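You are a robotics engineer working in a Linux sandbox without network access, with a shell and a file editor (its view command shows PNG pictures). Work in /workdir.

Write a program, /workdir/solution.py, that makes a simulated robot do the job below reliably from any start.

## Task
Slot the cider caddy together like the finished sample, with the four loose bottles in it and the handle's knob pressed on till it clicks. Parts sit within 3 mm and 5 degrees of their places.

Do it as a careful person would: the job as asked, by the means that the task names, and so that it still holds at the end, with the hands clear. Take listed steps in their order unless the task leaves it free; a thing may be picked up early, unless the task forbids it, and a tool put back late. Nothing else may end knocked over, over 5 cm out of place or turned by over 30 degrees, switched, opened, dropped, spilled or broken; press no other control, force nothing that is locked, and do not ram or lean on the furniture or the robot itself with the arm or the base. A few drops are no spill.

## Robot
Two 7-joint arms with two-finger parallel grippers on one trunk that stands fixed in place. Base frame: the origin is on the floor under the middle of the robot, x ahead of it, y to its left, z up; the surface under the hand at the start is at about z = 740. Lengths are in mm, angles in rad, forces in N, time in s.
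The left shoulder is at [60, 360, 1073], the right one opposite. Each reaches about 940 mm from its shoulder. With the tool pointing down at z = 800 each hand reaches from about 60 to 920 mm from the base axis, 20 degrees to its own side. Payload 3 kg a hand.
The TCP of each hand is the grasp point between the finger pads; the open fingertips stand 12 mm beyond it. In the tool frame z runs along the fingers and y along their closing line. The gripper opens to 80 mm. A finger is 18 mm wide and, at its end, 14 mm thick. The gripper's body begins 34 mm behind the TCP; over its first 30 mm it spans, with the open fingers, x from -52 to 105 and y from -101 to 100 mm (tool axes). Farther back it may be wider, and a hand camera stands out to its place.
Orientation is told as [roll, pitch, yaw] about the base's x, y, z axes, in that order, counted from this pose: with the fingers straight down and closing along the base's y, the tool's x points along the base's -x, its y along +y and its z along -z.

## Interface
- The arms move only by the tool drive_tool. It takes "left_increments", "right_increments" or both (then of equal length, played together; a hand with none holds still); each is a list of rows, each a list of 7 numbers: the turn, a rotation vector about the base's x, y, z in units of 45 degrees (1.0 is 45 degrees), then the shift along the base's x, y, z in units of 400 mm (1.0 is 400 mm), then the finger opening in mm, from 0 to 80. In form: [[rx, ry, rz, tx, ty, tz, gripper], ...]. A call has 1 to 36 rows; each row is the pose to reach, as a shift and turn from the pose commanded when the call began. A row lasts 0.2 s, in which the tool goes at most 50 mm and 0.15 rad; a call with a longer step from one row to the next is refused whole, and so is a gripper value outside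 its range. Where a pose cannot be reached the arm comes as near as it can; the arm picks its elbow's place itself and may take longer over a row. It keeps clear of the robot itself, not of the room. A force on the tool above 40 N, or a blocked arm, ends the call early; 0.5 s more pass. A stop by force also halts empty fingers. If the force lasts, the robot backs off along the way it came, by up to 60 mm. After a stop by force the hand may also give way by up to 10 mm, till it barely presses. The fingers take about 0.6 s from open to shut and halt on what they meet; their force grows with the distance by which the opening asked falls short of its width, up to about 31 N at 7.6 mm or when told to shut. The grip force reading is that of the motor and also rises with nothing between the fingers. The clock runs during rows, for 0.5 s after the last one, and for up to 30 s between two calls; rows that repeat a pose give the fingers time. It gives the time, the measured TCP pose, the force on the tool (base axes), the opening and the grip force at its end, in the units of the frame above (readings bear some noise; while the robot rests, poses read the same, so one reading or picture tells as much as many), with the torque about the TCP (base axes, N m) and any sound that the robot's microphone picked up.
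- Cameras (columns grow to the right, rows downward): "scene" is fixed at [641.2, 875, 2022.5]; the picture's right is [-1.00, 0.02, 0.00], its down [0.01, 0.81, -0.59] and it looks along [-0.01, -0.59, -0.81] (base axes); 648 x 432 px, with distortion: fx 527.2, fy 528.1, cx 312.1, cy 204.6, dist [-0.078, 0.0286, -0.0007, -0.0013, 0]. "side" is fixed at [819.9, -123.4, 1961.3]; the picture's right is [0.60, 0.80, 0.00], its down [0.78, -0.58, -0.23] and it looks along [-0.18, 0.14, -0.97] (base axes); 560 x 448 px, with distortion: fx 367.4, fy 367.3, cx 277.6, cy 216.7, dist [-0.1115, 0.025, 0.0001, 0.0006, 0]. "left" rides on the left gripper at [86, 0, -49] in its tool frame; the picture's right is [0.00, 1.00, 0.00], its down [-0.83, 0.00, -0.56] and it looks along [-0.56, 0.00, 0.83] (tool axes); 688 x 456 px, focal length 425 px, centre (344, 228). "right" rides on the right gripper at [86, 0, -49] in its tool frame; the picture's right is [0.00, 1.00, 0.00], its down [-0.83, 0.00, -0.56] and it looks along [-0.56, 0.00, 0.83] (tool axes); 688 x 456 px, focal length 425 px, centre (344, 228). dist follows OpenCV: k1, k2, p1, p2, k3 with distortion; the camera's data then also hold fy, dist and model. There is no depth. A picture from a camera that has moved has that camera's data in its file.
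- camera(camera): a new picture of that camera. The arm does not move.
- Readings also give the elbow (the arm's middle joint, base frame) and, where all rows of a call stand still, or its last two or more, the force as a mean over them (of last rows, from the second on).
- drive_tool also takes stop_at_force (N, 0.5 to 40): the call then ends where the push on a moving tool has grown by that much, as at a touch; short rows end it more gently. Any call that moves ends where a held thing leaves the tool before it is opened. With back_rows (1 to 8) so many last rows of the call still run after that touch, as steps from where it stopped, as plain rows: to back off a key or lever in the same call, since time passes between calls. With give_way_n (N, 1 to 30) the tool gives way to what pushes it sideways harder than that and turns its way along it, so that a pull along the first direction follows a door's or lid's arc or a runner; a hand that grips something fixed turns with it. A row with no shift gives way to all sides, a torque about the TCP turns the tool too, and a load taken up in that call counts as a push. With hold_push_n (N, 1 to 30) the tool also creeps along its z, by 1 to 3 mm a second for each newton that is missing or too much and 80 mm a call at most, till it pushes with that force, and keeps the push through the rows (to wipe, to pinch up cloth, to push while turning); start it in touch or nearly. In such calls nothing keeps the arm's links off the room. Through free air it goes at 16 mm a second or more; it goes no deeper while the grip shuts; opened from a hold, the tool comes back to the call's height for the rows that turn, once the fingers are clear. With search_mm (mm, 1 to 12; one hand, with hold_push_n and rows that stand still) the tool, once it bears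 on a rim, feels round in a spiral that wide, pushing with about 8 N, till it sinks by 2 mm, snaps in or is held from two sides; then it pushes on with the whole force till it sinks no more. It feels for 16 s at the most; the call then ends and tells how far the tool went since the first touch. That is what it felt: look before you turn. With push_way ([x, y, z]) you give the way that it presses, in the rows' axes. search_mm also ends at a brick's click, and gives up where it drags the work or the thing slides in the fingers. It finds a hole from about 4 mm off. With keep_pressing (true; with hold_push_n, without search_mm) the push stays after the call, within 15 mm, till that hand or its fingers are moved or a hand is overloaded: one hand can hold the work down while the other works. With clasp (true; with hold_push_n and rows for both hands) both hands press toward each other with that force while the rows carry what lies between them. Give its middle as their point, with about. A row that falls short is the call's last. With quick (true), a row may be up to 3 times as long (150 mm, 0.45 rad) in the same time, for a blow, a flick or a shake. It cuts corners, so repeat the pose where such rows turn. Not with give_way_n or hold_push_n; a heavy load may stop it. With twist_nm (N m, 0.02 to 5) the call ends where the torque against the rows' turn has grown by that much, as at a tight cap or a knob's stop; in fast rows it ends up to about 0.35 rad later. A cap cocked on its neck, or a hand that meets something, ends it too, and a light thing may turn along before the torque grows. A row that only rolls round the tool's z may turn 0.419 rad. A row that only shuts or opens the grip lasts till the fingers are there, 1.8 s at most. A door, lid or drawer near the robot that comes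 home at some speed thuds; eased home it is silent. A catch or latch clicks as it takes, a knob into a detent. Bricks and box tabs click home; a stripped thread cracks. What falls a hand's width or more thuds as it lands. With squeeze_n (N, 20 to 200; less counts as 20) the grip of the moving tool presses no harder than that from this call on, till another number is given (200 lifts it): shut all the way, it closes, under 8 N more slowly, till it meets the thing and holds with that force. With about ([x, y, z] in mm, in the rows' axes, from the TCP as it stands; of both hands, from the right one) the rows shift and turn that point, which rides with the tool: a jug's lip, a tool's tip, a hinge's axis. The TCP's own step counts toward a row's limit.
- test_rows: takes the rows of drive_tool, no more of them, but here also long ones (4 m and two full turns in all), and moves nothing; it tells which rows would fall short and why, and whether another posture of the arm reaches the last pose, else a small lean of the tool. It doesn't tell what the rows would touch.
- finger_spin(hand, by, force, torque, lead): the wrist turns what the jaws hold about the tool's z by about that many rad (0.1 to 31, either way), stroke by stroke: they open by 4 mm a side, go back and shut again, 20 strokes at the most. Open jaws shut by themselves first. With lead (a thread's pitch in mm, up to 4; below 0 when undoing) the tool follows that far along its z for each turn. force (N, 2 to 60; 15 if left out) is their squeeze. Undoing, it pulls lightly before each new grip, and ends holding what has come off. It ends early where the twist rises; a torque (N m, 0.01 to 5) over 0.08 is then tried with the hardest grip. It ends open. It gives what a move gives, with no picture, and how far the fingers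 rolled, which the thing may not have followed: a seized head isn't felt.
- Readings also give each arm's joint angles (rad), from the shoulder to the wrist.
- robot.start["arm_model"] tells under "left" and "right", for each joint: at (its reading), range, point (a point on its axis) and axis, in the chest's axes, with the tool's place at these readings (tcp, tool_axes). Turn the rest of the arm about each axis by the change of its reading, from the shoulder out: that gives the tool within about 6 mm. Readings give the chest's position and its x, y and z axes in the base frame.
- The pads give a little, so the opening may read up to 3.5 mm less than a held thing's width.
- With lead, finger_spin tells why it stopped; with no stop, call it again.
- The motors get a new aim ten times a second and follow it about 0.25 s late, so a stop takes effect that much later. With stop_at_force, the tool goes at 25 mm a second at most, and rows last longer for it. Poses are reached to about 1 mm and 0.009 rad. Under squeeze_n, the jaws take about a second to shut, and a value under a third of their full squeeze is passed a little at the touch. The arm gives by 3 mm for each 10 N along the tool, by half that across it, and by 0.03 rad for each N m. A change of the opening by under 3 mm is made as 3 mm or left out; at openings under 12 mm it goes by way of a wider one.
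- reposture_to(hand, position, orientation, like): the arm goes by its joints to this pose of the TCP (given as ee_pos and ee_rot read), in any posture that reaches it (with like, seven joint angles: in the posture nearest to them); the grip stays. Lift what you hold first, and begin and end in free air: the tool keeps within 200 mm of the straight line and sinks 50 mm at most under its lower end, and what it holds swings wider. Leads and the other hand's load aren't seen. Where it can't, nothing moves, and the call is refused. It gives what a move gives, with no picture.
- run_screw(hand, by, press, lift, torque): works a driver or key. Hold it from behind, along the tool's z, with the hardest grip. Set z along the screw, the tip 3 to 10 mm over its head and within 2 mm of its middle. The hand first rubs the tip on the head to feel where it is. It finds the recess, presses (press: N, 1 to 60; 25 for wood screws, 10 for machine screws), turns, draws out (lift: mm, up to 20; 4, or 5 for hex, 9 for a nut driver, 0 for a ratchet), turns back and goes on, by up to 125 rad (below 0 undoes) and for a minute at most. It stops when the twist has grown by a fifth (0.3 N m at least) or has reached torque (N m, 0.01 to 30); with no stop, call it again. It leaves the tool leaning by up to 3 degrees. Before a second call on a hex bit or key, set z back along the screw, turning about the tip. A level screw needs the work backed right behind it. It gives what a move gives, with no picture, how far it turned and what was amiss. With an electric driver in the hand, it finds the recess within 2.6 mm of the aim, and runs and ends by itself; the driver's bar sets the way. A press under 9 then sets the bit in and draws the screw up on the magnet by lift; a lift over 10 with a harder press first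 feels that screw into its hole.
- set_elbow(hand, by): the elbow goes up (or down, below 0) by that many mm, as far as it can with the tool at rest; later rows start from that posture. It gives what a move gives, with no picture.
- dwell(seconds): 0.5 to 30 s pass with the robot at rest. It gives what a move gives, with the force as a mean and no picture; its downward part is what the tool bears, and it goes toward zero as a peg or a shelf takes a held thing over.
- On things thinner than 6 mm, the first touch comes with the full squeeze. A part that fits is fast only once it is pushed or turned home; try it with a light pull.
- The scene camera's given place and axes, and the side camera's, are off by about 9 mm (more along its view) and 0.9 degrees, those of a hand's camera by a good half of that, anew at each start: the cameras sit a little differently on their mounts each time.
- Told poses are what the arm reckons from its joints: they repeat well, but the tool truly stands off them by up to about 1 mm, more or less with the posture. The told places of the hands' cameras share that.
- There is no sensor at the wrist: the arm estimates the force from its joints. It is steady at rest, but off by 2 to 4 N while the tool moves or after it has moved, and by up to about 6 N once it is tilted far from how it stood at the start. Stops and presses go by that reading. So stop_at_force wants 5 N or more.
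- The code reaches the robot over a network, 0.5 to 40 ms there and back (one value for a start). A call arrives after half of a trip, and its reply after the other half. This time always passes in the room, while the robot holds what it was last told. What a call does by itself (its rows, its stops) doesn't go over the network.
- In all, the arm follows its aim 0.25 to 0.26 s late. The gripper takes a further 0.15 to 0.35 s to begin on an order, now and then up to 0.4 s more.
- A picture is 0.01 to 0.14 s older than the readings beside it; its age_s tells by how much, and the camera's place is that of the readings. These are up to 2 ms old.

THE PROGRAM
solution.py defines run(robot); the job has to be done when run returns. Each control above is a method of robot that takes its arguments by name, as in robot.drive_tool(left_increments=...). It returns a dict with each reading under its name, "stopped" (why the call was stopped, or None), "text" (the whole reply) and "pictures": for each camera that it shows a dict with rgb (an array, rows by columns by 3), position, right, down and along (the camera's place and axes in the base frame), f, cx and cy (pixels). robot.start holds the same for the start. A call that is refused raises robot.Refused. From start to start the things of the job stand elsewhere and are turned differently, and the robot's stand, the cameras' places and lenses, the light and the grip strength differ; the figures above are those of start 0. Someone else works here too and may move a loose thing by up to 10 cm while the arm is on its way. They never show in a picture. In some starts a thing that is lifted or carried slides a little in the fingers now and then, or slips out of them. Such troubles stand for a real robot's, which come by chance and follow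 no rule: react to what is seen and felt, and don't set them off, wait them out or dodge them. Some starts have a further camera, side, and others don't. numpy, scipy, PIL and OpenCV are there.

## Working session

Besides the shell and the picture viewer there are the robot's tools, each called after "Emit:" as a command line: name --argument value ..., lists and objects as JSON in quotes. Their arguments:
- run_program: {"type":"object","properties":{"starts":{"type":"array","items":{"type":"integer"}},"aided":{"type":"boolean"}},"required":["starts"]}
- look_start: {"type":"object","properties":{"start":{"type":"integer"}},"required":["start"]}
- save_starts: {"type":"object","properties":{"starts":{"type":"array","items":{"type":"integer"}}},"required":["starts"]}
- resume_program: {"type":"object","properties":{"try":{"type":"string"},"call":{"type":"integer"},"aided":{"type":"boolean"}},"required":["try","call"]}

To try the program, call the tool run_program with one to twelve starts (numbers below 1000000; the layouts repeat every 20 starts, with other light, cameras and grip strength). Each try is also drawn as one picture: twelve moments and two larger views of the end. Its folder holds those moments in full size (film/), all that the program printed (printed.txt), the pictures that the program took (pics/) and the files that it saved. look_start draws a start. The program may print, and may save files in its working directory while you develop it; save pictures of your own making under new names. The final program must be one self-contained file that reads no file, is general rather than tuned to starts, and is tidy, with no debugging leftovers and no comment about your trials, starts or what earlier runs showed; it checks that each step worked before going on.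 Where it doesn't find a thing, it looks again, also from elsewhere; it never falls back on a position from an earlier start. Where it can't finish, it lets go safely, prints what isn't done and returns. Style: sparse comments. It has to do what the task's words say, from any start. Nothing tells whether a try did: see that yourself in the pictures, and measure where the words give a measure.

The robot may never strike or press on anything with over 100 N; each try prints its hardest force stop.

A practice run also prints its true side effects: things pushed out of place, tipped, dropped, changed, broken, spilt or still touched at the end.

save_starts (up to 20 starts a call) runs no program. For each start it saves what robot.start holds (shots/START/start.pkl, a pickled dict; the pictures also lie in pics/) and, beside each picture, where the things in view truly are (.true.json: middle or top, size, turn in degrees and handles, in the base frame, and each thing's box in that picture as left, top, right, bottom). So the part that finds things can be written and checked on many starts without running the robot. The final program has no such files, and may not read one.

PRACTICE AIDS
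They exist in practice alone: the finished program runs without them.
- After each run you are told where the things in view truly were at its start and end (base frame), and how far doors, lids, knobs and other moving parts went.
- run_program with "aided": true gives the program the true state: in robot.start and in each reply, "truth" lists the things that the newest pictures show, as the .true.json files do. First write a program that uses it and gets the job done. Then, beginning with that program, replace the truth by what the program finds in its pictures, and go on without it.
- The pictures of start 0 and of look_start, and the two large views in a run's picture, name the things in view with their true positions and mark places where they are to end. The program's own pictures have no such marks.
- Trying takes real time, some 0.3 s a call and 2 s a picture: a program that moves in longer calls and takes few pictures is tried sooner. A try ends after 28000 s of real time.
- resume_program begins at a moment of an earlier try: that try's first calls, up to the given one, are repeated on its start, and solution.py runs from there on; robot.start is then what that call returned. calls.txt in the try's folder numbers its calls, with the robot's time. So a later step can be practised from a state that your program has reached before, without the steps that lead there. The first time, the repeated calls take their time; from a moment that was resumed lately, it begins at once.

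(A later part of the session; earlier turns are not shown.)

```bash
cd /workdir && cat runs/027_start103/pics/146_right.json; echo; cat runs/027_start103/pics/148_right.json; echo; sed -n 130,150p runs/027_start103/calls.txt; cat mkres.py; cat er.py; cat hooks.py
```

```text
{"position": [509.5, -80.0, 888.6], "right": [-0.1459, 0.9893, 0.0034], "down": [0.8163, 0.1185, 0.5653], "along": [0.5588, 0.0852, -0.8249], "f": 424.6, "cx": 344.0, "cy": 228.0, "age_s": 0.035}
{"position": [508.0, -80.2, 852.3], "right": [-0.147, 0.9891, 0.0041], "down": [0.8123, 0.1183, 0.571], "along": [0.5644, 0.0872, -0.8209], "f": 424.6, "cx": 344.0, "cy": 228.0, "age_s": 0.038}
130 257.9 s test_rows
131 261.8 s drive_tool
132 261.8 s camera
133 262.1 s test_rows
134 266.6 s drive_tool
135 266.6 s camera
136 266.9 s test_rows
137 271.4 s drive_tool
138 271.7 s test_rows
139 276.2 s drive_tool
140 276.2 s camera
141 276.5 s test_rows
142 280.6 s drive_tool
143 280.6 s camera
144 287.0 s test_rows
145 291.7 s drive_tool
146 293.6 s drive_tool
147 293.9 s test_rows
148 298.0 s drive_tool
149 298.0 s camera
150 298.3 s test_rows
import sys,pickle,glob,os,numpy as np
run,st,tag,exp=int(sys.argv[1]),int(sys.argv[2]),sys.argv[3],sys.argv[4]
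d=f'/workdir/runs/{run:03d}_start{st}/'
w=pickle.load(open(d+tag+'.pkl','rb'))
if os.path.exists(d+tag+'.meta'): meta=pickle.load(open(d+tag+'.meta','rb'))
else:
    log=pickle.load(open(d+'log.pkl','rb'));meta=dict(calls=len(log)-1,start={k:log[0][2][k] for k in('arm_model','chest position','chest axes')})
def plain(x):
    if isinstance(x,dict): return {k:plain(v) for k,v in x.items()}
    if isinstance(x,(list,tuple)): return [plain(v) for v in x]
    return x.tolist() if hasattr(x,'tolist') else x
src=''.join(open(f).read() for f in sorted(glob.glob('/workdir/src/*.py')))
open('/workdir/solution.py','w').write(src+'\nSTATE='+repr(plain((w,meta)))+'\n'+open(exp).read()+open('/workdir/hooks.py').read())
print('call',meta['calls'])
def run(robot):
    job = restore(robot,STATE); job.clicked=bool(job.seats[-1].thing)
    try:
        job.build()
    except (Trouble, Stuck) as reason:
        print(f"Cannot go on: {reason}.")
    job.withdraw()
    job.report()


import pickle as _pk, time as _time, traceback as _tb
class _Log:
    def __init__(s,r): s._r=r; s.start=r.start; s.Refused=r.Refused; s.log=[('start',{},s._slim(r.start))]; s.pics=0
    def _slim(s,o): return {k:(v if k!='pictures' else {c:{a:b for a,b in p.items() if a!='rgb'} for c,p in v.items()}) for k,v in o.items()}
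    def __getattr__(s,n):
        def f(**k):
            try: o=getattr(s._r,n)(**k)
            except s.Refused as e:
                s.log.append((n,dict(k,why=str(e)),None)); raise
            s.log.append((n,k,s._slim(o)))
            if n=='camera': s.pics+=1
            elif n!='test_rows':
                ex=[(x+' '+str(o[x]))[:150] for x in o if not x.startswith(('left_','right_','chest')) and 'joints allow' not in x and x not in('stopped','text','time_s','truth','pictures','arm_model','stops so far') and 'changed by as much' not in str(o[x])]
                if ex: note('  REPLY',len(s.log)-1,ex)
            return o
        return f
_SH={s.name:s for s in (FLOOR,END,RAIL,PEG,RACK,REST,LOWER,UPPER,HOLDER,KNOB,HANDLE,BOTTLE)}
def dump(b,tag):
    r=b.left.robot;ix=lambda t:None if t is None else b.things.index(t)
    _pk.dump(([(t.name,t.T) for t in b.things],{a.side:a.mount.T for a in b.arms},b.outline),open(tag+'.pkl','wb'))
    _pk.dump(dict(calls=len(r.log)-1+_BASE[0],start={k:r.start[k] for k in('arm_model','chest position','chest axes')},floor=ix(b.floor),site=b.site,laid=b.laid,inspected=b.inspected,
        slide=[(ix(t),T) for t,T in b.to_slide.items()],seats=[ix(s.thing) for s in b.seats],sample=[ix(t) for t in b.sample],
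        arms=[(a.aim,a.opening,a.T,a.width,a.q) for a in b.arms]),open(tag+'.meta','wb'))
_BASE=[0]
def restore(robot,state):
    (th,ms,ol),meta=state;_BASE[0]=meta['calls']
    robot.start={**meta['start'],**{k:v for k,v in robot.start.items() if k!='arm_model'}}
    for h in('left','right'): robot.start.setdefault(h+'_ee_pos',[0,0,0]);robot.start.setdefault(h+'_ee_rot',[0,0,0]);robot.start.setdefault(h+'_force',[0,0,0]);robot.start.setdefault(h+'_width',0);robot.start.setdefault(h+'_joint angles',[0]*7)
    b=Job(robot);b.things+=[Thing(_SH[n],np.array(T)) for n,T in th];b.outline=np.array(ol,np.float32);b.sample=[b.things[k] for k in meta['sample']]
    for a,(aim,op,T,w,q) in zip(b.arms,meta['arms']): a.mount.T=np.array(ms[a.side]);a.opening=op;a.aim=np.array(aim);a.T=np.array(T);a.width=w;a.q=np.array(q)
    b.floor=b.things[meta.get('floor') or 0];b.site=None if meta['site'] is None else np.array(meta['site']);b.laid=meta['laid'];b.inspected=meta['inspected']
    b.to_slide={b.things[k]:np.array(T) for k,T in meta['slide']}
    for s,k in zip(b.seats,meta['seats']): s.thing=None if k is None else b.things[k]
    return b
_advance=Job.advance;_STEP=[0]
def _adv(b):
    r=b.left.robot;_STEP[0]+=1
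    if not (b.left.held or b.right.held): dump(b,'s%02d'%_STEP[0])
    note('--- step',_STEP[0],'call',len(r.log)-1+_BASE[0],'pic',r.pics,'cpu',round(_time.process_time()))
    return _advance(b)
Job.advance=_adv
_snap=Arm.snap
def _sn(a):
    v=_snap(a);v.pic=a.robot.pics-1;return v
Arm.snap=_sn
_hunt=Handler.hunt;_HN=[0]
def _h(b,thing,views,area):
    _HN[0]+=1;note('hunt',_HN[0],thing.name,thing.middle,'pics',[v.pic for v in views],'call',len(b.left.robot.log)-1+_BASE[0])
    _pk.dump(dict(thing=(thing.name,thing.T),things=[(t.name,t.T) for t in b.things],pics=[v.pic for v in views],area=area,mounts={a.side:a.mount.T for a in b.arms},outline=b.outline,
        hunches=[b.goal(s) for s in b.open_seats() if s.shape is thing.shape]),open('h%02d.pkl'%_HN[0],'wb'))
    return _hunt(b,thing,views,area)
Handler.hunt=_h
_move=Arm.move;_DROPPED=set();_RNG=[None]
def _mv(a,*w,speed=36.0,opening=None):
    P=globals().get('INJECT',{})
    if a.held and speed==30 and a.held not in _DROPPED and P:
        if _RNG[0] is None: _RNG[0]=np.random.default_rng(int(_time.time()*1000)%2**31)
        _DROPPED.add(a.held)
        if _RNG[0].random()<P.get(a.held.shape,0):
            poses=a.paced(w,speed);k=int(_RNG[0].uniform(.05,1)*len(poses));t=a.held
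            if k>0: a.drive(poses[:k])
            note('INJECT',t.name,t.middle,'low',round(t.lowest-TABLE),'call',len(a.robot.log)-1+_BASE[0])
            a.held=None;a.opening=min(80,a.width+12);a.drive((poses[k:]+poses[-1:]*3)[:3])
            raise Slipped(t)
    return _move(a,*w,speed=speed,opening=opening)
Arm.move=_mv
_init=Trouble.__init__
def _tinit(s,*a):
    Exception.__init__(s,*a);note('  raise',*a,[f.name for f in _tb.extract_stack()[-7:-1]])
Trouble.__init__=_tinit
_run=run
def run(robot):
    r=_Log(robot);NOTE_FILE[0]=open('notes.txt','w')
    try: _run(r)
    except Exception: print(_tb.format_exc()[-900:])
    finally: _pk.dump(r.log,open('log.pkl','wb'));_pk.dump(_WS,open('ws.pkl','wb'))
_WS=[]
def _rec(name):
    f=getattr(Handler,name)
    def w(b,x,views,*rest):
        ix=lambda t:b.things.index(t) if t in b.things else None;arm=x if isinstance(x,Arm) else b.left
        _WS.append(dict(f=name,call=len(b.left.robot.log)-1+_BASE[0],side=arm.side,pics=[v.pic for v in views],things=[(t.name,t.T) for t in b.things],mounts={a.side:a.mount.T for a in b.arms},
            floor=ix(b.floor),seats=[ix(s.thing) for s in b.seats],held=ix(arm.held),hold=arm.hold,first=[arm.first_hold],thing=ix(x),extra={ix(t):s for t,s in (rest and rest[0] or {}).items()},grasp=arm.grasp and (arm.grasp.T,arm.grasp.width)))
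        return f(b,x,views,*rest)
    setattr(Handler,name,w)
for _n in('watch','watch_load','spot_check'): _rec(_n)
```

```bash
cd /workdir && cat src/c_vision.py
```

```text
# ---------------------------------------------------------------- seeing

class Thing:
    def __init__(self, shape, T):
        self.shape, self.T = shape, T

    @property
    def name(self):
        return self.shape.name

    @property
    def p(self):
        return self.T[:3, 3]

    @property
    def middle(self):
        return apply(self.T, self.shape.middle)

    @property
    def hull(self):
        return apply(self.T, self.shape.hull)

    @property
    def lowest(self):
        return self.hull[:, 2].min()

    def distance(self, points):
        return self.shape.distance(apply(inv(self.T), points))


def restore_poses(poses):
    for thing, T in poses.items():
        thing.T = T


def fingers(shape, tool, width):
    return [Thing(shape, tool @ at(yaw=yaw) @ at(y=width / 2)) for yaw in (0, 180)]


class Mount:
    """How a camera truly sits against its told place."""

    def __init__(self):
        self.T = np.eye(4)


class Eye:
    """A hand's camera with the tool at some pose; hands are the parts of the robot that it may see."""

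    def __init__(self, tool, mount, hands):
        self.told, self.mount, self.slack, self.hands = tool @ LENS, mount, np.eye(4), hands
        self.f, self.centre, self.size = np.array([425.0, 425.0]), np.array([343.5, 227.5]), np.array([688, 456])

    @property
    def T(self):
        return self.told @ self.mount.T @ self.slack

    def project(self, points):
        q = apply(inv(self.T), points)
        return q[..., :2] / np.maximum(q[..., 2:], 1.0) * self.f + self.centre

    def rays(self, pixels):
        flat = (np.asarray(pixels, float) - self.centre) / self.f
        return np.concatenate([flat, np.ones_like(flat[..., :1])], -1) @ self.T[:3, :3].T

    def inside(self, pixels, rim=2):
        return np.all((pixels > rim) & (pixels < self.size - 1 - rim), -1)

    def faces(self, thing):
        q = apply(inv(self.T), thing.middle)
        return np.all(np.abs(q[:2]) < (q[2] + 2 * thing.shape.radius) * self.size / 2 / self.f + thing.shape.radius)

    def cover(self, things, grow=0):
        """The pixels that these things take up."""
        mask = np.zeros(self.size[::-1], np.uint8)
        for thing in things:
            corners = apply(thing.T, thing.shape.corners)
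            pixels = self.project(corners)
            if ((corners - self.T[:3, 3]) @ self.T[:3, 2]).min() > 10 and self.inside(pixels, -100).any():
                for patch in np.split(np.round(pixels).astype(np.int32), thing.shape.cuts):
                    cv2.fillPoly(mask, [patch], 1)
        return cv2.dilate(mask, np.ones((2 * grow + 1, 2 * grow + 1), np.uint8)) > 0

    def first(self, points, things, short=1.0):
        """For each point the index of the nearest thing in front of it (or -1), and the share of the way to it."""
        eye = self.T[:3, 3]
        best, index = np.ones(len(points)), np.full(len(points), -1)
        length = norm(points - eye, axis=1)
        ways = (points - eye) / length[:, None]
        for k, thing in enumerate(things):
            to = thing.middle - eye
            near = np.flatnonzero((norm(np.cross(ways, to), axis=1) < thing.shape.radius) & (ways @ to - thing.shape.radius < length))
            if len(near):
                back = inv(thing.T)
                t = thing.shape.entry(apply(back, eye), apply(back, points[near]), short)
                closer = t < best[near]
                best[near[closer]], index[near[closer]] = t[closer], k
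        return index, best


class View(Eye):
    def __init__(self, picture, tool, mount, hands):
        axes = Rotation.from_matrix(np.array([picture["right"], picture["down"], picture["along"]]).T).as_matrix()
        super().__init__(pose(tool[:3, 3], axes @ LENS[:3, :3].T), mount, hands)
        smooth = cv2.GaussianBlur(picture["rgb"].astype(np.float32), (0, 0), 0.6)
        self.smooth = (smooth * 256).astype(np.uint16)
        self.classes = [(layer * 255).astype(np.uint8) for layer in np.moveaxis(classify(smooth), -1, 0)]
        self.f = np.array([picture["f"], picture.get("fy", picture["f"])])
        self.centre = np.array([picture["cx"], picture["cy"]]) - 0.5
        self.size = np.array(smooth.shape[1::-1])

    def shade(self, colour):
        return self.classes[colour] / np.float32(255)


def sample(image, pixels):
    flat = pixels.reshape(-1, 2).astype(np.float32)
    padded = np.resize(flat, (-(-len(flat) // 256), 256, 2))
    values = cv2.remap(image, padded, None, cv2.INTER_LINEAR, borderMode=cv2.BORDER_REPLICATE)
    return values.reshape(padded.size // 2, -1)[:len(flat)].reshape(*pixels.shape[:-1], -1)


class Edges:
    """The edge points of a thing that a view should show, and where the picture has them."""

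    def __init__(self, view, thing, others, reach):
        shape, self.view, self.thing = thing.shape, view, thing
        eye = apply(inv(thing.T), view.T[:3, 3])
        ways = unit(eye - shape.points)
        face1, face2 = np.sum(ways * shape.n1, 1), np.sum(ways * shape.n2, 1)
        rim = (face1 > 0) != (face2 > 0)
        world = apply(thing.T, shape.points)
        pixels = view.project(world)
        ahead = (world - view.T[:3, 3]) @ view.T[:3, 2] > 30
        index = np.flatnonzero((rim | (shape.crease & (np.minimum(face1, face2) > 0.1))) & ahead & view.inside(pixels, 4))
        if len(index):
            lifted = shape.points[index] + 0.4 * unit(shape.n1[index] + shape.n2[index])
            index = index[view.first(apply(thing.T, lifted), [thing] + others + view.hands)[0] < 0]
        along = view.project(apply(thing.T, shape.points[index] + 0.5 * shape.tangents[index])) - pixels[index]
        keep = norm(along, axis=1) > 0.1
        index, along = index[keep], unit(along[keep])
        self.index, self.points, self.count = index, shape.points[index], len(index)
        self.rim = rim[index]
        if not self.count:
            self.normals, self.targets, self.weights = np.zeros((0, 2)), np.zeros((0, 2)), np.zeros(0)
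            return
        pixels, normals = pixels[index], along[:, ::-1] * [1, -1]
        outward = view.project(apply(thing.T, self.points + 0.5 * (shape.n1 + shape.n2)[index])) - pixels
        normals *= np.where(np.sum(outward * normals, 1) < 0, -1, 1)[:, None]
        self.normals = normals
        self.match(pixels, along, shape.colours[index], reach)

    def match(self, pixels, along, colours, reach):
        offsets = np.arange(-reach - 3, reach + 3.1, 0.5)
        line = pixels[:, None] + offsets[:, None] * self.normals[:, None]
        profile = np.mean([sample(self.view.smooth, line + k * along[:, None]) for k in (-1.5, 0, 1.5)], 0) / 256
        rows = np.arange(self.count)
        own = sum(sample(self.view.classes[c], line)[..., 0] / 255 * (colours == c)[:, None] for c in set(colours))
        slope = norm(profile[:, 2:] - profile[:, :-2], axis=2)
        level = np.sqrt(profile[:, 6:-6].mean(2) / 128 + 0.15)
        left, here, right = slope[:, 4:-6], slope[:, 5:-5], slope[:, 6:-4]
        inner, outer = np.maximum(own[:, 1:-11], own[:, 3:-9]), own[:, 11:-1]
        likely = np.where(self.rim[:, None], (self.thing.shape.sheen + inner) * (1.3 - outer), 0.03 + np.minimum(inner, outer))
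        strength = np.minimum(here / level, 25) * likely * ((here >= left) & (here > right))
        offsets = offsets[6:-6]
        pick = np.argmax(strength * np.exp(-0.5 * (offsets / (0.7 * reach)) ** 2), 1)
        a, b, c = left[rows, pick], here[rows, pick], right[rows, pick]
        offset = offsets[pick] + 0.25 * np.clip((a - c) / np.minimum(a - 2 * b + c, -1e-6), -1, 1)
        self.targets = pixels + offset[:, None] * self.normals
        self.weights = np.clip((strength[rows, pick] - 2.0) / 8, 0, 1) * np.where(self.rim, 1.0, 0.5)

    def residuals(self):
        return np.sum((self.view.project(apply(self.thing.T, self.points)) - self.targets) * self.normals, 1)

    def slopes(self):
        """How the residuals change with a step of the thing and with a step of the camera."""
        to_camera = inv(self.view.T) @ self.thing.T
        q = apply(to_camera, self.points)
        n = self.normals * self.view.f
        g = np.c_[n, -np.sum(n * q[:, :2], 1) / q[:, 2]] / q[:, 2:]
        local = g @ to_camera[:3, :3]
        return np.c_[local, np.cross(self.points, local)], -np.c_[g, np.cross(q, g)]


def spread(shift, tilt=None, z=None, yaw=None):
    degrees = [tilt, tilt, tilt if yaw is None else yaw]
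    return np.r_[shift, shift, shift if z is None else z, rad(degrees)]


def carried(A):
    """Turns a small step of a frame into the step of a frame that stands at A in it."""
    R = A[:3, :3].T
    return np.block([[R, -R @ np.cross(np.eye(3), A[:3, 3])], [np.zeros((3, 3)), R]])


def fit(free, views, others=(), reaches=(8, 5, 3, 2), groups=(), mounts=(), slack=None):
    """Moves the things in free (thing: spread of its pose) till their edges lie on those of the views.

    A group (things, frame, spread) also moves as one; slack (view: spread) lets single pictures shift.
    Returns for each thing the share of its outline that was found and the number of outline points.
    """
    spreads = {**free, **{mount: spread(6, 0.6, 9) for mount in mounts}, **(slack or {}), **{k: g[2] for k, g in enumerate(groups)}}
    for view in slack or ():
        view.slack = np.eye(4)
    place = {owner: slice(6 * k, 6 * k + 6) for k, owner in enumerate(spreads)}
    stiffness = np.concatenate(list(spreads.values())) ** -2.0
    total = np.zeros(len(stiffness))
    links = {thing: [(thing, np.eye(6))] + [(k, carried(inv(frame) @ thing.T))
                                            for k, (members, frame, _) in enumerate(groups) if thing in members] for thing in free}
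    scene = list(free) + [o for o in others if o not in free]
    for reach in reaches:
        sets = [Edges(view, thing, [o for o in scene if o is not thing], reach) for view in views for thing in free if view.faces(thing)]
        sets = [e for e in sets if e.count]
        for scale in (0.5 * reach, 0.3 * reach, max(0.15 * reach, 0.5)):
            H, b = np.diag(stiffness), stiffness * total
            for e in sets:
                r = e.residuals()
                w = e.weights / (1 + (r / scale) ** 2) ** 2 / max(scale, 1.0) ** 2 * min(1.0, 100 / e.count)
                by_thing, by_camera = e.slopes()
                parts = [(place[owner], by_thing @ A) for owner, A in links[e.thing]]
                parts += [(place[owner], by_camera) for owner in (e.view.mount, e.view) if owner in place]
                for i, Ji in parts:
                    b[i] += Ji.T @ (w * r)
                    for j, Jj in parts:
                        H[i, j] += Ji.T @ (w[:, None] * Jj)
            step = -np.linalg.solve(H, b)
            total += step
            for k, (members, frame, _) in enumerate(groups):
                change = nudged(frame, step[place[k]]) @ inv(frame)
                for thing in members:
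                    thing.T = trued(change @ thing.T)
            for owner in (*free, *mounts):
                owner.T = nudged(owner.T, step[place[owner]])
            for view in slack or ():
                view.slack = nudged(view.slack, step[place[view]])
    quality = {}
    for thing in free:
        found = [((np.abs(e.residuals()) < 1.2) & (e.weights > 0.1))[e.rim] for e in sets if e.thing is thing]
        found = np.concatenate(found) if found else np.zeros(0)
        quality[thing] = (found.mean() if len(found) else 0.0, len(found))
    return quality
```

```bash
cd /workdir && cat src/e_arm.py
```

```text
# ---------------------------------------------------------------- arms

class Trouble(Exception):
    """A step did not go as planned."""


class NoWay(Trouble):
    """An arm cannot get there; nothing has moved."""


class Lost(Trouble):
    """A thing is not where it was thought to be."""

    def __init__(self, thing, what="is not where it was"):
        super().__init__(f"the {thing.name} {what}")
        self.thing = thing


class Slipped(Lost):
    def __init__(self, thing):
        super().__init__(thing, "slipped out of the fingers")


def hand_pose(p, yaw=0.0, pitch=0.0, pad=0.0):
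    """Fingers down at p, turned by yaw and then tipped so that they point ahead by pitch."""
    return at(*p, yaw) @ spin(Y, -pitch) @ pose(R=DOWN) @ at(z=-pad)


def viewpoint(target, yaw, elevation, distance):
    T = hand_pose((0, 0, 0), yaw, 55.8 - elevation)
    return shifted(T, np.asarray(target) - apply(T @ LENS, Z * distance))


def yaw_of(T):
    """The turn about the vertical, apart from any lean."""
    R = T[:3, :3] @ DOWN
    return np.degrees(np.arctan2(R[1, 0] - R[0, 1], R[0, 0] + R[1, 1]))


def between(a, b, limit=40.0):
    """The gap between two things, looked at no farther than limit."""
    if norm(a.middle - b.middle) - a.shape.radius - b.shape.radius > limit:
        return limit
    for one, other in ((a, b), (b, a)):
        points = apply(inv(other.T) @ one.T, one.shape.hull)
        points = points[np.all((points > other.shape.low - limit) & (points < other.shape.high + limit), 1)]
        if len(points):
            limit = min(limit, other.shape.distance(points).min())
        if limit <= 0:
            break
    return limit


class Chain:
    """An arm's kinematics; the robot leans toward the posture EASY, each joint by its WEIGHT."""
    EASY, WEIGHT = np.array([-0.6, 0, 0, 2.0, -0.4, 1.4, 0.15]), np.array([1.4, 0, 1.7, 0.3, 1.1, 0.3, 0.8])
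    BALLS = np.array([90, 90, 80, 68, 62, 62, 62, 54, 56])

    def __init__(self, model, chest, sign):
        self.sign = sign
        self.zero, self.range = np.array(model["at"]), np.array(model["range"])
        self.points, self.axes = apply(chest, model["point"]), unit(np.array(model["axis"]) @ chest[:3, :3].T)
        self.tool = chest @ pose(model["tcp"], np.array(model["tool_axes"]).T)
        self.shoulder = self.points[0]
        self.K = np.array([np.cross(np.eye(3), axis) for axis in self.axes])

    def forward(self, q):
        R, t = np.tile(np.eye(3), (len(q), 1, 1)), np.zeros((len(q), 3))
        points, axes = [], []
        for K, point, axis, angle in zip(self.K, self.points, self.axes, (q - self.zero).T):
            points.append(R @ point + t)
            axes.append(R @ axis)
            R = R @ (np.eye(3) + np.sin(angle)[:, None, None] * K + (1 - np.cos(angle))[:, None, None] * (K @ K))
            t = points[-1] - R @ point
        return R @ self.tool[:3, :3], R @ self.tool[:3, 3] + t, np.stack(points, 1), np.stack(axes, 1)

    def bearing(self, T):
        wrist = apply(T, -207 * Z) - self.shoulder
        return np.degrees(np.arctan2(wrist[1], wrist[0]))

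    def twist(self, T):
        """The hand's yaw, counted so that it stays within the last joint's range."""
        middle = self.bearing(T) - 45 * self.sign
        return middle + wrap(yaw_of(T) - middle)

    def solve(self, poses):
        """Elbow-up joint angles for each pose, and how awkward they are (inf: out of reach)."""
        poses = np.array(poses)
        q = np.array([[-self.sign * rad(self.bearing(T)), 0.3, 0, 1.8, 0, 1.0, self.sign * rad(self.twist(T) - self.bearing(T))]
                      for T in poses])
        for pull in [1e-3] * 18 + [0] * 2:
            R, p, points, axes = self.forward(q)
            error = np.c_[(poses[:, :3, 3] - p) / 300, Rotation.from_matrix(poses[:, :3, :3] @ R.transpose(0, 2, 1)).as_rotvec()]
            J = np.concatenate([np.cross(axes, p[:, None] - points) / 300, axes], 2)
            H = J @ J.transpose(0, 2, 1) + np.diag(self.WEIGHT + 0.7) * 1e-3
            b = J @ error[..., None] - (pull * self.WEIGHT * (q - self.EASY))[..., None]
            step = np.linalg.solve(H, b)[..., 0]
            q += step * np.minimum(1, 0.5 / np.maximum(np.abs(step).max(1, keepdims=True), 1e-9))
            q[:, 3] = np.maximum(q[:, 3], 0.6)
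        spare = np.minimum(q - self.range[:, 0], self.range[:, 1] - q).min(1)
        awkward = 2 * ramp(spare, 0.7, 0.1) + 2 * ramp(q[:, 3], 1.3, 0.8) + 2 * ramp(q[:, 5], 0.45, 0) + ramp(np.abs(q[:, 4]), 1.2, 2.4)
        return q, np.where((norm(error, axis=1) < 0.01) & (spare > 0.1) & (q[:, 3] > 0.78), awkward, np.inf)

    def links(self, q):
        """Centres of the BALLS that cover the forearm, its side plate and the wrist."""
        R, p, points, axes = (part[0] for part in self.forward(q[None]))
        forearm = np.linspace(points[3], points[4], 6)
        return np.r_[forearm, [points[4] + 76 * axes[5], forearm[3:5].mean(0) + 72 * axes[5], p - 225 * R[:, 2]]]


class Arm:
    def __init__(self, robot, side, things):
        self.robot, self.side, self.things = robot, side, things
        self.sign = 1 if side == "left" else -1
        start = robot.start
        self.chain = Chain(start["arm_model"][side], pose(start["chest position"], np.array(start["chest axes"]).T), self.sign)
        self.mount, self.other = Mount(), None
        self.held = self.hold = self.first_hold = self.grasp = None
        self.opening, self.trail = 80.0, []
        self.read(start)
        self.aim = self.T
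        self.home = hand_pose((290, 610 * self.sign, 1130))

    def read(self, reply):
        if self.side + "_ee_pos" in reply:
            self.T = pose(reply[self.side + "_ee_pos"], Rotation.from_euler("xyz", reply[self.side + "_ee_rot"]).as_matrix() @ DOWN)
            self.force, self.width = np.array(reply[self.side + "_force"]), reply[self.side + "_width"]
            self.q = np.array(reply[self.side + "_joint angles"])
            if self.held:
                self.held.T = self.T @ self.hold

    def call(self, control, **arguments):
        try:
            reply = getattr(self.robot, control)(**arguments)
        except self.robot.Refused as refusal:
            raise Trouble(f"the robot refused a move: {refusal}")
        for arm in (self, self.other):
            arm.read(reply)
        for arm in (self, self.other):
            if arm.held and (arm.width < arm.grasp.width - 6 or f"({arm.side} hand): the held thing left" in reply["text"]):
                thing, arm.held = arm.held, None
                self.aim, self.other.aim = self.T, self.other.T
                raise Slipped(thing)
        return reply

    def rows(self, poses):
        rows, last = [], np.zeros(3)
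        for T in poses:
            v = turn_of(T[:3, :3] @ self.aim[:3, :3].T)
            last = min(v, v - 2 * np.pi * unit(v), key=lambda w: norm(w - last))
            rows.append([*(last / (np.pi / 4)).tolist(), *((T - self.aim)[:3, 3] / 400).tolist(), float(self.opening)])
        return rows

    def drive(self, poses, **options):
        """Plays poses as rows; returns the last reply."""
        while True:
            count = next((k for k, T in enumerate(poses[:36]) if gap(self.aim, T)[1] > 150), 36)
            reply = self.call("drive_tool", **{self.side + "_increments": self.rows(poses[:count])}, **options)
            self.aim, poses = trued(poses[:count][-1]), poses[count:]
            if reply["stopped"] or gap(self.aim, self.T)[0] > 12:
                self.aim, poses = self.T, []
            if not poses:
                return reply

    def drive_both(self, mine, theirs):
        goals = {self: mine, self.other: theirs}
        reply = self.call("drive_tool", **{arm.side + "_increments": arm.rows([T] * 3) for arm, T in goals.items()})
        for arm, T in goals.items():
            arm.aim = arm.T if reply["stopped"] else T
        return reply

    def line(self, A, B, mm, degrees):
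        """Poses from A to B; the hand turns the way that its last joint allows."""
        yaws = [self.chain.twist(T) for T in (A, B)]
        if abs(wrap(yaws[1] - yaws[0])) < 20:
            yaws[1] = yaws[0] + wrap(yaws[1] - yaws[0])
        a, b = (pose(T[:3, 3], turn(-Z * rad(yaw)) @ T[:3, :3]) for T, yaw in zip((A, B), yaws))
        count = int(max(gap(a, b)[0] / mm, (gap(a, b)[1] + abs(yaws[1] - yaws[0])) / degrees)) + 1
        shares = np.arange(1, count + 1) / count
        steps = [blend(a, b, s) for s in shares]
        return [pose(T[:3, 3], turn(Z * rad(np.interp(s, (0, 1), yaws))) @ T[:3, :3]) for T, s in zip(steps, shares)]

    def paced(self, waypoints, speed):
        """Rows through the waypoints at speed (mm a row), easing in and out of each."""
        picks = []
        for A, B in zip((self.aim, *waypoints), waypoints):
            fine, k, stride = self.line(A, B, speed / 8, min(speed / 5, 8.0) / 8), -1, 0
            while k < len(fine) - 1:
                stride = max(1, min(8, stride + 2, (len(fine) - k) // 2))
                k += stride
                picks.append(fine[k])
        return picks

    def move(self, *waypoints, speed=36.0, opening=None):
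        self.opening = self.opening if opening is None else opening
        reply = self.drive(self.paced(waypoints, speed))
        if not reply["stopped"] and 3 < gap(self.T, waypoints[-1])[0] < 12:
            reply = self.drive([self.aim] * 3)
        off = gap(self.T, waypoints[-1])
        if reply["stopped"] or off[0] > 8 or off[1] > 3:
            self.aim = self.T
            raise Trouble(f"the {self.side} arm was stopped: {reply['stopped'] or 'out of reach'}")
        self.aim = blend(self.aim, self.T, 0.25)

    def settle(self, T):
        self.move(T, speed=12)
        for _ in range(2):
            shift, degrees = gap(self.T, T)
            if shift < 0.5 and degrees < 0.3:
                break
            self.drive([pose(self.aim[:3, 3] + (T - self.T)[:3, 3], T[:3, :3] @ self.T[:3, :3].T @ self.aim[:3, :3])])

    def feel(self, by, force=6.0, speed=4.0):
        """Goes straight on till something pushes back; returns whether it did."""
        count = int(norm(by) / speed) + 1
        return bool(self.drive([shifted(self.aim, by * k / count) for k in range(1, count + 1)], stop_at_force=force)["stopped"])

    def grip(self, opening):
        self.opening = opening
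        self.drive([self.aim] * 2)

    def take(self, thing, hold, grasp):
        self.held, self.grasp = thing, grasp
        self.hold = self.first_hold = trued(hold)
        thing.T = self.T @ hold

    def release(self):
        self.held = None
        self.grip(self.grasp.release)

    def snap(self):
        picture = self.robot.camera(camera=self.side)["pictures"][self.side]
        return View(picture, self.T, self.mount, fingers(BLIND, self.T, self.width) + self.other.body()[:3])

    def body(self, T=None, width=None, load=None):
        """The hand, and what it holds (load: shape and its pose in the tool frame), as things."""
        T, width = self.T if T is None else T, self.width if width is None else width
        if load is None and self.held:
            load = self.held.shape, self.hold
        return [Thing(PALM, T)] + fingers(FINGER, T, width) + ([Thing(load[0], T @ load[1])] if load else [])

    def room(self, T, things, width=None, load=None, q=None, limit=30.0):
        """The least gap between the arm at T and the things or the table."""
        for part in self.body(T, width, load):
            limit = min(limit, part.lowest - TABLE)
            for thing in things:
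                limit = between(part, thing, limit)
                if limit <= 0:
                    return limit
        if q is not None:
            balls = self.chain.links(q)
            near = [t for t in things if (norm(balls - t.middle, axis=1) - Chain.BALLS).min() < t.shape.radius + limit]
            limit = min(limit, *((gaps - Chain.BALLS).min() for gaps in [balls[:, 2] - TABLE] + [t.distance(balls) for t in near]))
        return limit

    def apart(self, T, q, width=None, load=None, their=None):
        """The least gap between the arm at T and the other arm, as it stands or at their (pose, joint angles)."""
        their_T, their_q = their or (self.other.T, self.other.q)
        mine, theirs = self.body(T, width, load), self.other.body(their_T)
        my_balls, their_balls = self.chain.links(q), self.other.chain.links(their_q)
        gaps = [(norm(my_balls[:, None] - their_balls, axis=2) - Chain.BALLS[:, None] - Chain.BALLS).min()]
        gaps += [(part.distance(balls) - Chain.BALLS).min() for parts, balls in ((mine, their_balls), (theirs, my_balls)) for part in parts]
        return min(gaps + [between(a, b, 60) for a in mine for b in theirs])

    def obstacles(self, but=()):
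        return [t for t in self.things if t not in (self.held, self.other.held, *but)]

    def reaches(self, poses):
        """Asks the robot whether the arm can follow these poses from where it stands."""
        picks = np.unique(np.linspace(0, len(poses) - 1, 30).round().astype(int))
        try:
            reply = self.robot.test_rows(**{self.side + "_increments": self.rows([poses[k] for k in picks])})
        except self.robot.Refused:
            return True
        return "fall short" not in reply["text"]

    def stepping_stones(self, goal):
        """Poses by way of which the hand may get from where it is to the goal."""
        stones, heights = list(self.trail), (820, 860, 900, 940, 980, 1020, 1060, 1120, 1190)[0 if self.held else 2:]
        for end in (self.T, goal):
            inward = unit((self.chain.shoulder - end[:3, 3]) * [1, 1, 0])
            for T in (end, end @ at(z=-70)):
                stones += [T] + [shifted(T, Z * (z - T[2, 3])) for z in heights if z > T[2, 3] + 20]
            stones += [hand_pose(end[:3, 3] * [1, 1, 0] + inward * by + Z * z, self.chain.twist(end)) for by in (0, 120) for z in heights[::-2]]
        for share, x, z in itertools.product((0.25, 0.75), (420, 600), heights[::-2]):
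            y, yaw = (1 - share) * np.array([self.T[1, 3], self.chain.twist(self.T)]) + share * np.array([goal[1, 3], self.chain.twist(goal)])
            stones.append(hand_pose((x, y, z), yaw))
        return [T for T in stones if T is not self.T and T is not goal]

    def route(self, goal, width, narrow, margin):
        """Waypoints to the goal that keep a margin; narrow (mm) is how far from its ends the way may stay as tight as they are."""
        things = self.obstacles()
        nodes = [self.T, goal] + self.stepping_stones(goal)
        q, awkward = self.chain.solve(nodes)
        ends = [(T, self.room(T, things, width, q=joints), self.apart(T, joints, width)) for T, joints in zip(nodes[:2], q)]

        def clear(T, joints):
            extra = [0.11 * max(0, np.dot(gap(T, end), (1, 2.5)) - narrow) - 2 for end, _, _ in ends]
            room, apart = (min(wish, *(end[k] + e for end, e in zip(ends, extra))) for k, wish in ((1, margin), (2, 2 * margin)))
            return self.room(T, things, width, q=joints, limit=room + 1) >= room and self.apart(T, joints, width) >= apart

        def passable(A, B):
            path = self.line(A, B, 18, 7)
            q, awkward = self.chain.solve(path)
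            return np.isfinite(awkward[2 * (A is self.T):]).all() and all(clear(path[k], q[k]) for k in np.argsort([T[2, 3] for T in path]))

        if not np.isfinite(awkward[1]):
            return None
        nodes = nodes[:2] + [T for T, joints, a in zip(nodes[2:], q[2:], awkward[2:]) if np.isfinite(a) and clear(T, joints)]
        points, yaws = np.array([T[:3, 3] for T in nodes]), np.array([self.chain.twist(T) for T in nodes])
        leans = np.array([turn(-Z * rad(yaw)) @ T[:3, 2] for T, yaw in zip(nodes, yaws)])
        lowest = np.array([min(part.lowest for part in self.body(T, width)) for T in nodes]) - TABLE
        ways = points[:, None] - points
        cost = 60 + norm(ways, axis=2) + np.abs(yaws[:, None] - yaws) + 250 * norm(leans[:, None] - leans, axis=2)
        cost *= 1 + bool(self.held) * (lowest[:, None] + lowest) / 200
        checked, refusals = set(), 0
        for attempt in range(200):
            too_low = np.minimum(lowest[:, None], lowest) < max(2 * attempt - 120, 0 if self.held else 145)
            previous, chain = dijkstra(cost + 5 * norm(ways[..., :2], axis=2) * too_low, indices=0, return_predecessors=True)[1], [1]
            while chain[0] > 0:
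                chain.insert(0, previous[chain[0]])
            if chain[0] < 0:
                break
            legs = list(zip(chain, chain[1:]))
            for leg in legs:
                if leg not in checked and not passable(nodes[leg[0]], nodes[leg[1]]):
                    cost[leg] = np.inf
                    break
                checked.add(leg)
            else:
                if self.reaches([T for i, j in legs for T in self.line(nodes[i], nodes[j], 18, 7)]):
                    return [nodes[k] for k in chain[1:]]
                cost[max(legs, key=lambda leg: cost[leg])] = np.inf
                refusals += 1
                if refusals > 5:
                    break

    def strayed(self):
        return np.abs(self.q - self.chain.solve([self.T])[0][0]).max() > 0.7

    def raise_elbow(self):
        self.call("set_elbow", hand=self.side, by=150)
        self.aim = self.T

    def travel(self, goal, opening=None):
        """Goes to a pose in free air by a clear way."""
        width = self.width if self.held or opening is None else max(self.width, opening)
        remedies = [self.raise_elbow] + [self.park] * (goal is not self.home)
        wishes = [(0, 22), (110, 22), (260, 22)] + [(110, 10)] * bool(self.held or goal is self.home)
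        while not (route := next(filter(None, (self.route(goal, width, *wish) for wish in wishes)), None)):
            if not (remedies and self.strayed()):
                raise NoWay(f"no clear way for the {self.side} arm")
            remedies.pop(0)()
        self.trail = [self.T] + route[:-1]
        self.move(*route, speed=30 if self.held else 44, opening=opening)

    def park(self):
        if gap(self.T, self.home)[0] > 10:
            self.travel(self.home)
        if self.strayed():
            with suppress(Trouble):
                self.call("reposture_to", hand=self.side, position=self.home[:3, 3].tolist(), orientation=[0.0, 0.0, 0.0],
                          like=self.chain.solve([self.home])[0][0].tolist())
            self.aim = self.T
```

```bash
cd /workdir && grep -n -E "^--- step|fill handle" runs/028_start103/notes.txt | tail -6; sed -n 211,228p runs/028_start103/notes.txt | cut -c1-220; grep -n -E "HANDLE|KNOB" src/b_parts.py src/f_bench.py src/g_plan.py | cut -c1-220; cat e5.py | head -30
```

```text
182:--- step 15 call 514 pic 146 cpu 137
195:--- step 16 call 549 pic 156 cpu 154
208:--- step 17 call 582 pic 166 cpu 171
211:fill handle left 2.1 [-4.   0.   3.2] [ 1.  0. -0.]
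228:--- step 18 call 644 pic 182 cpu 182
267:--- step 19 call 722 pic 198 cpu 190
fill handle left 2.1 [-4.   0.   3.2] [ 1.  0. -0.]
spot handle [  0.95 152.  ] [-0.55  0.1  -0.73 -0.    0.   -0.  ]
spot handle [ 0.88 95.  ] [-0.03 -0.23 -0.31 -0.   -0.   -0.  ]
grip handle 26.7 [-0.35  0.44  0.42 -0.   -0.    0.  ]
watch 0.93 floor 0.87/54 [-1.1  0.3  0.1  0.  -0.   0.1]
load handle 0.0 0.97/180 [0.05 0.09 0.09 0.05 0.04 0.  ] [0.97]
watch 0.93 floor 0.93/70 [ 0.   0.   0.1  0.  -0.  -0. ]
load handle 0.0 0.96/164 [0.05 0.09 0.09 0.12 0.06 0.  ] [0.96]
watch 0.95 floor 0.97/107 [ 0.5  0.   0.2  0.   0.  -0.1]
load handle 0.0 1.00/11 [-0.    0.07  0.03  0.    0.   -0.  ] [1.]
backed up 0 12 [ 0.4  -0.42  0.04  0.    0.01  0.  ]
watch 0.95 floor 0.96/110 [ 0.3  0.2  0.   0.  -0.  -0. ]
load handle 0.0 0.45/40 [-0.07  0.08  0.1   0.12  0.12 -0.  ] [ 0.45  0.35  0.02 -0.07 -0.05  0.07  0.39 -0.19 -0.13 -0.28 -0.13 -0.54
 -0.66]
pushed [-0.5 -2.  -0.9] [-0.1 -1.3  1.5] 0.28231872853869666
watch 0.90 floor 0.85/88 [ 0.1  0.3 -0.1  0.   0.  -0. ] handle 0.85/203 [-0.3  0.6 -0.1  0.2  0.   0. ]
placed handle [0.14 0.45] [ 0.   -0.7   0.09 -0.44 -0.07  0.02]
--- step 18 call 644 pic 182 cpu 182
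src/b_parts.py:55:KNOB = Shape("knob", [Lathe(BROWN, [(0, 16), (8.2, 16), (8.2, 0), (14, 0), (14, 18), (11, 21), (0, 21)])], 2.0)
src/b_parts.py:56:HANDLE = Shape("handle", [Lathe(BROWN, [(0, 0), (11, 0), (14, 3), (14, 15.8), (0, 15.8)]),
src/f_bench.py:9:    + [(HANDLE, at(END_X + 22, 0, HOLE_Z) @ spin(Y, -90)), (KNOB, at(-END_X - 6.1, 0, HOLE_Z) @ spin(Y, -90))])
src/f_bench.py:92:                   ("handle", [Template([(REST, at()), (HANDLE, at(93.5, 0, 24) @ spin(Y, -90))], 360, 18, spread(2, 1, 2))])]
src/f_bench.py:93:        wanted += [(shape.name, [standing(shape)]) for shape in (BOTTLE,) * 4 + (PEG, PEG, KNOB)]
src/g_plan.py:47:    KNOB: fan([(0, 0, 13)], (0,), 28) + fan([(0, 0, 15)], (20, 35), 28) + fan([(1, 0, 15.5), (-1, 0, 15.5)], (48,), 28, cost=1),
src/g_plan.py:48:    HANDLE: fan([(0, 0, 3.2)], (90,), 28, easy=90),
src/g_plan.py:62:    KNOB: (lying([(0, 0, 11)], LEANS, 28, 14) + lying([(0, 0, 10.5)], (0,), 21, 11, roll=90)
src/g_plan.py:64:    HANDLE: lying([(0, 0, 6)], (0, 30, 55), 28, 14) + lying([(0, 0, z) for z in (45, 85, 130, 174)], (0, 30, -30, -55), 16, 8),
src/g_plan.py:66:SMALL, BOARDS, STANDS = (PEG, KNOB, BOTTLE), (END, RAIL, LOWER, UPPER), (RACK, HOLDER, REST)
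src/g_plan.py:78:        self.depth = {END: 50, HANDLE: 171, KNOB: 14}.get(shape, 6)
src/g_plan.py:88:                      HANDLE: (5, [(195, 0, 0), (180, 0, 0)]), KNOB: (6, [(-40, 0, 0), (-24, 0, 0)])}[shape]
src/g_plan.py:91:        seat.anchors = [s for s in seats if s.shape is {UPPER: LOWER, RAIL: END, HANDLE: END, KNOB: HANDLE}.get(seat.shape)]
src/g_plan.py:207:        return T @ at(z=apply(inv(T), nominal[:3, 3])[2]) if seat.shape in (HANDLE, KNOB) else T
src/g_plan.py:261:        threading = shape in (HANDLE, KNOB) and goal[2, 3] > TABLE + 100
src/g_plan.py:391:        return {HANDLE: [self.left], KNOB: [self.right]}.get(seat.shape, self.arms)
src/g_plan.py:456:        shapes = {REST: [HANDLE], RACK: [LOWER, UPPER, RAIL, END]}.get(stand.shape, [])
# e5.py run start tag : why the open seat has no plan, from a real state
from mock import *
def real(run,st,tag):
    d=f'/workdir/runs/{run:03d}_start{st}/';w=pickle.load(open(d+tag+'.pkl','rb'));meta=pickle.load(open(d+tag+'.meta','rb'))
    j,r=mjob(st%20);del j.things[:];j.things+=[Thing(SH[n],T) for n,T in w[0]];j.outline=w[2];j.sample=[j.things[k] for k in meta['sample']]
    j.floor=j.things[meta['floor'] or 0];j.site=meta['site'];j.laid=meta['laid'];j.inspected=meta['inspected']
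    for s,k in zip(j.seats,meta['seats']): s.thing=None if k is None else j.things[k]
    for a in j.arms: a.chain=Chain(meta['start']['arm_model'][a.side],pose(meta['start']['chest position'],np.array(meta['start']['chest axes']).T),a.sign)
    return j
if __name__=='__main__':
  j=real(int(sys.argv[1]),int(sys.argv[2]),sys.argv[3])
  for seat in j.open_seats()[:1]:
    goal,way=j.goal(seat),j.way(seat);print(seat.shape.name,goal[:3,3],'site',j.site[:3,3],heading(j.site),'floor',j.floor.p,heading(j.floor.T))
    for t in j.loose(seat.shape):
        things=[x for x in j.things if x is not t];path=[Thing(seat.shape,shifted(goal,step*sh)) for step in way for sh in (0,.5,1)]
        print('blocked',[(x.name,round(min(between(p,x,9) for p in path),1)) for x in things if x not in j.caddy() and min(between(p,x,9) for p in path)<9])
        for a in j.arms_for(seat):
            for g in GRASPS[seat.shape]:
                print(a.side,g.T[:3,2],'take %.1f'%j.taking(a,g,t,things)[0],'put %.1f'%j.putting(a,g,seat.shape,goal,way,things)[0])
  cv2.imwrite(f'v/a{sys.argv[2]}.png',top(j,S=.55))
```

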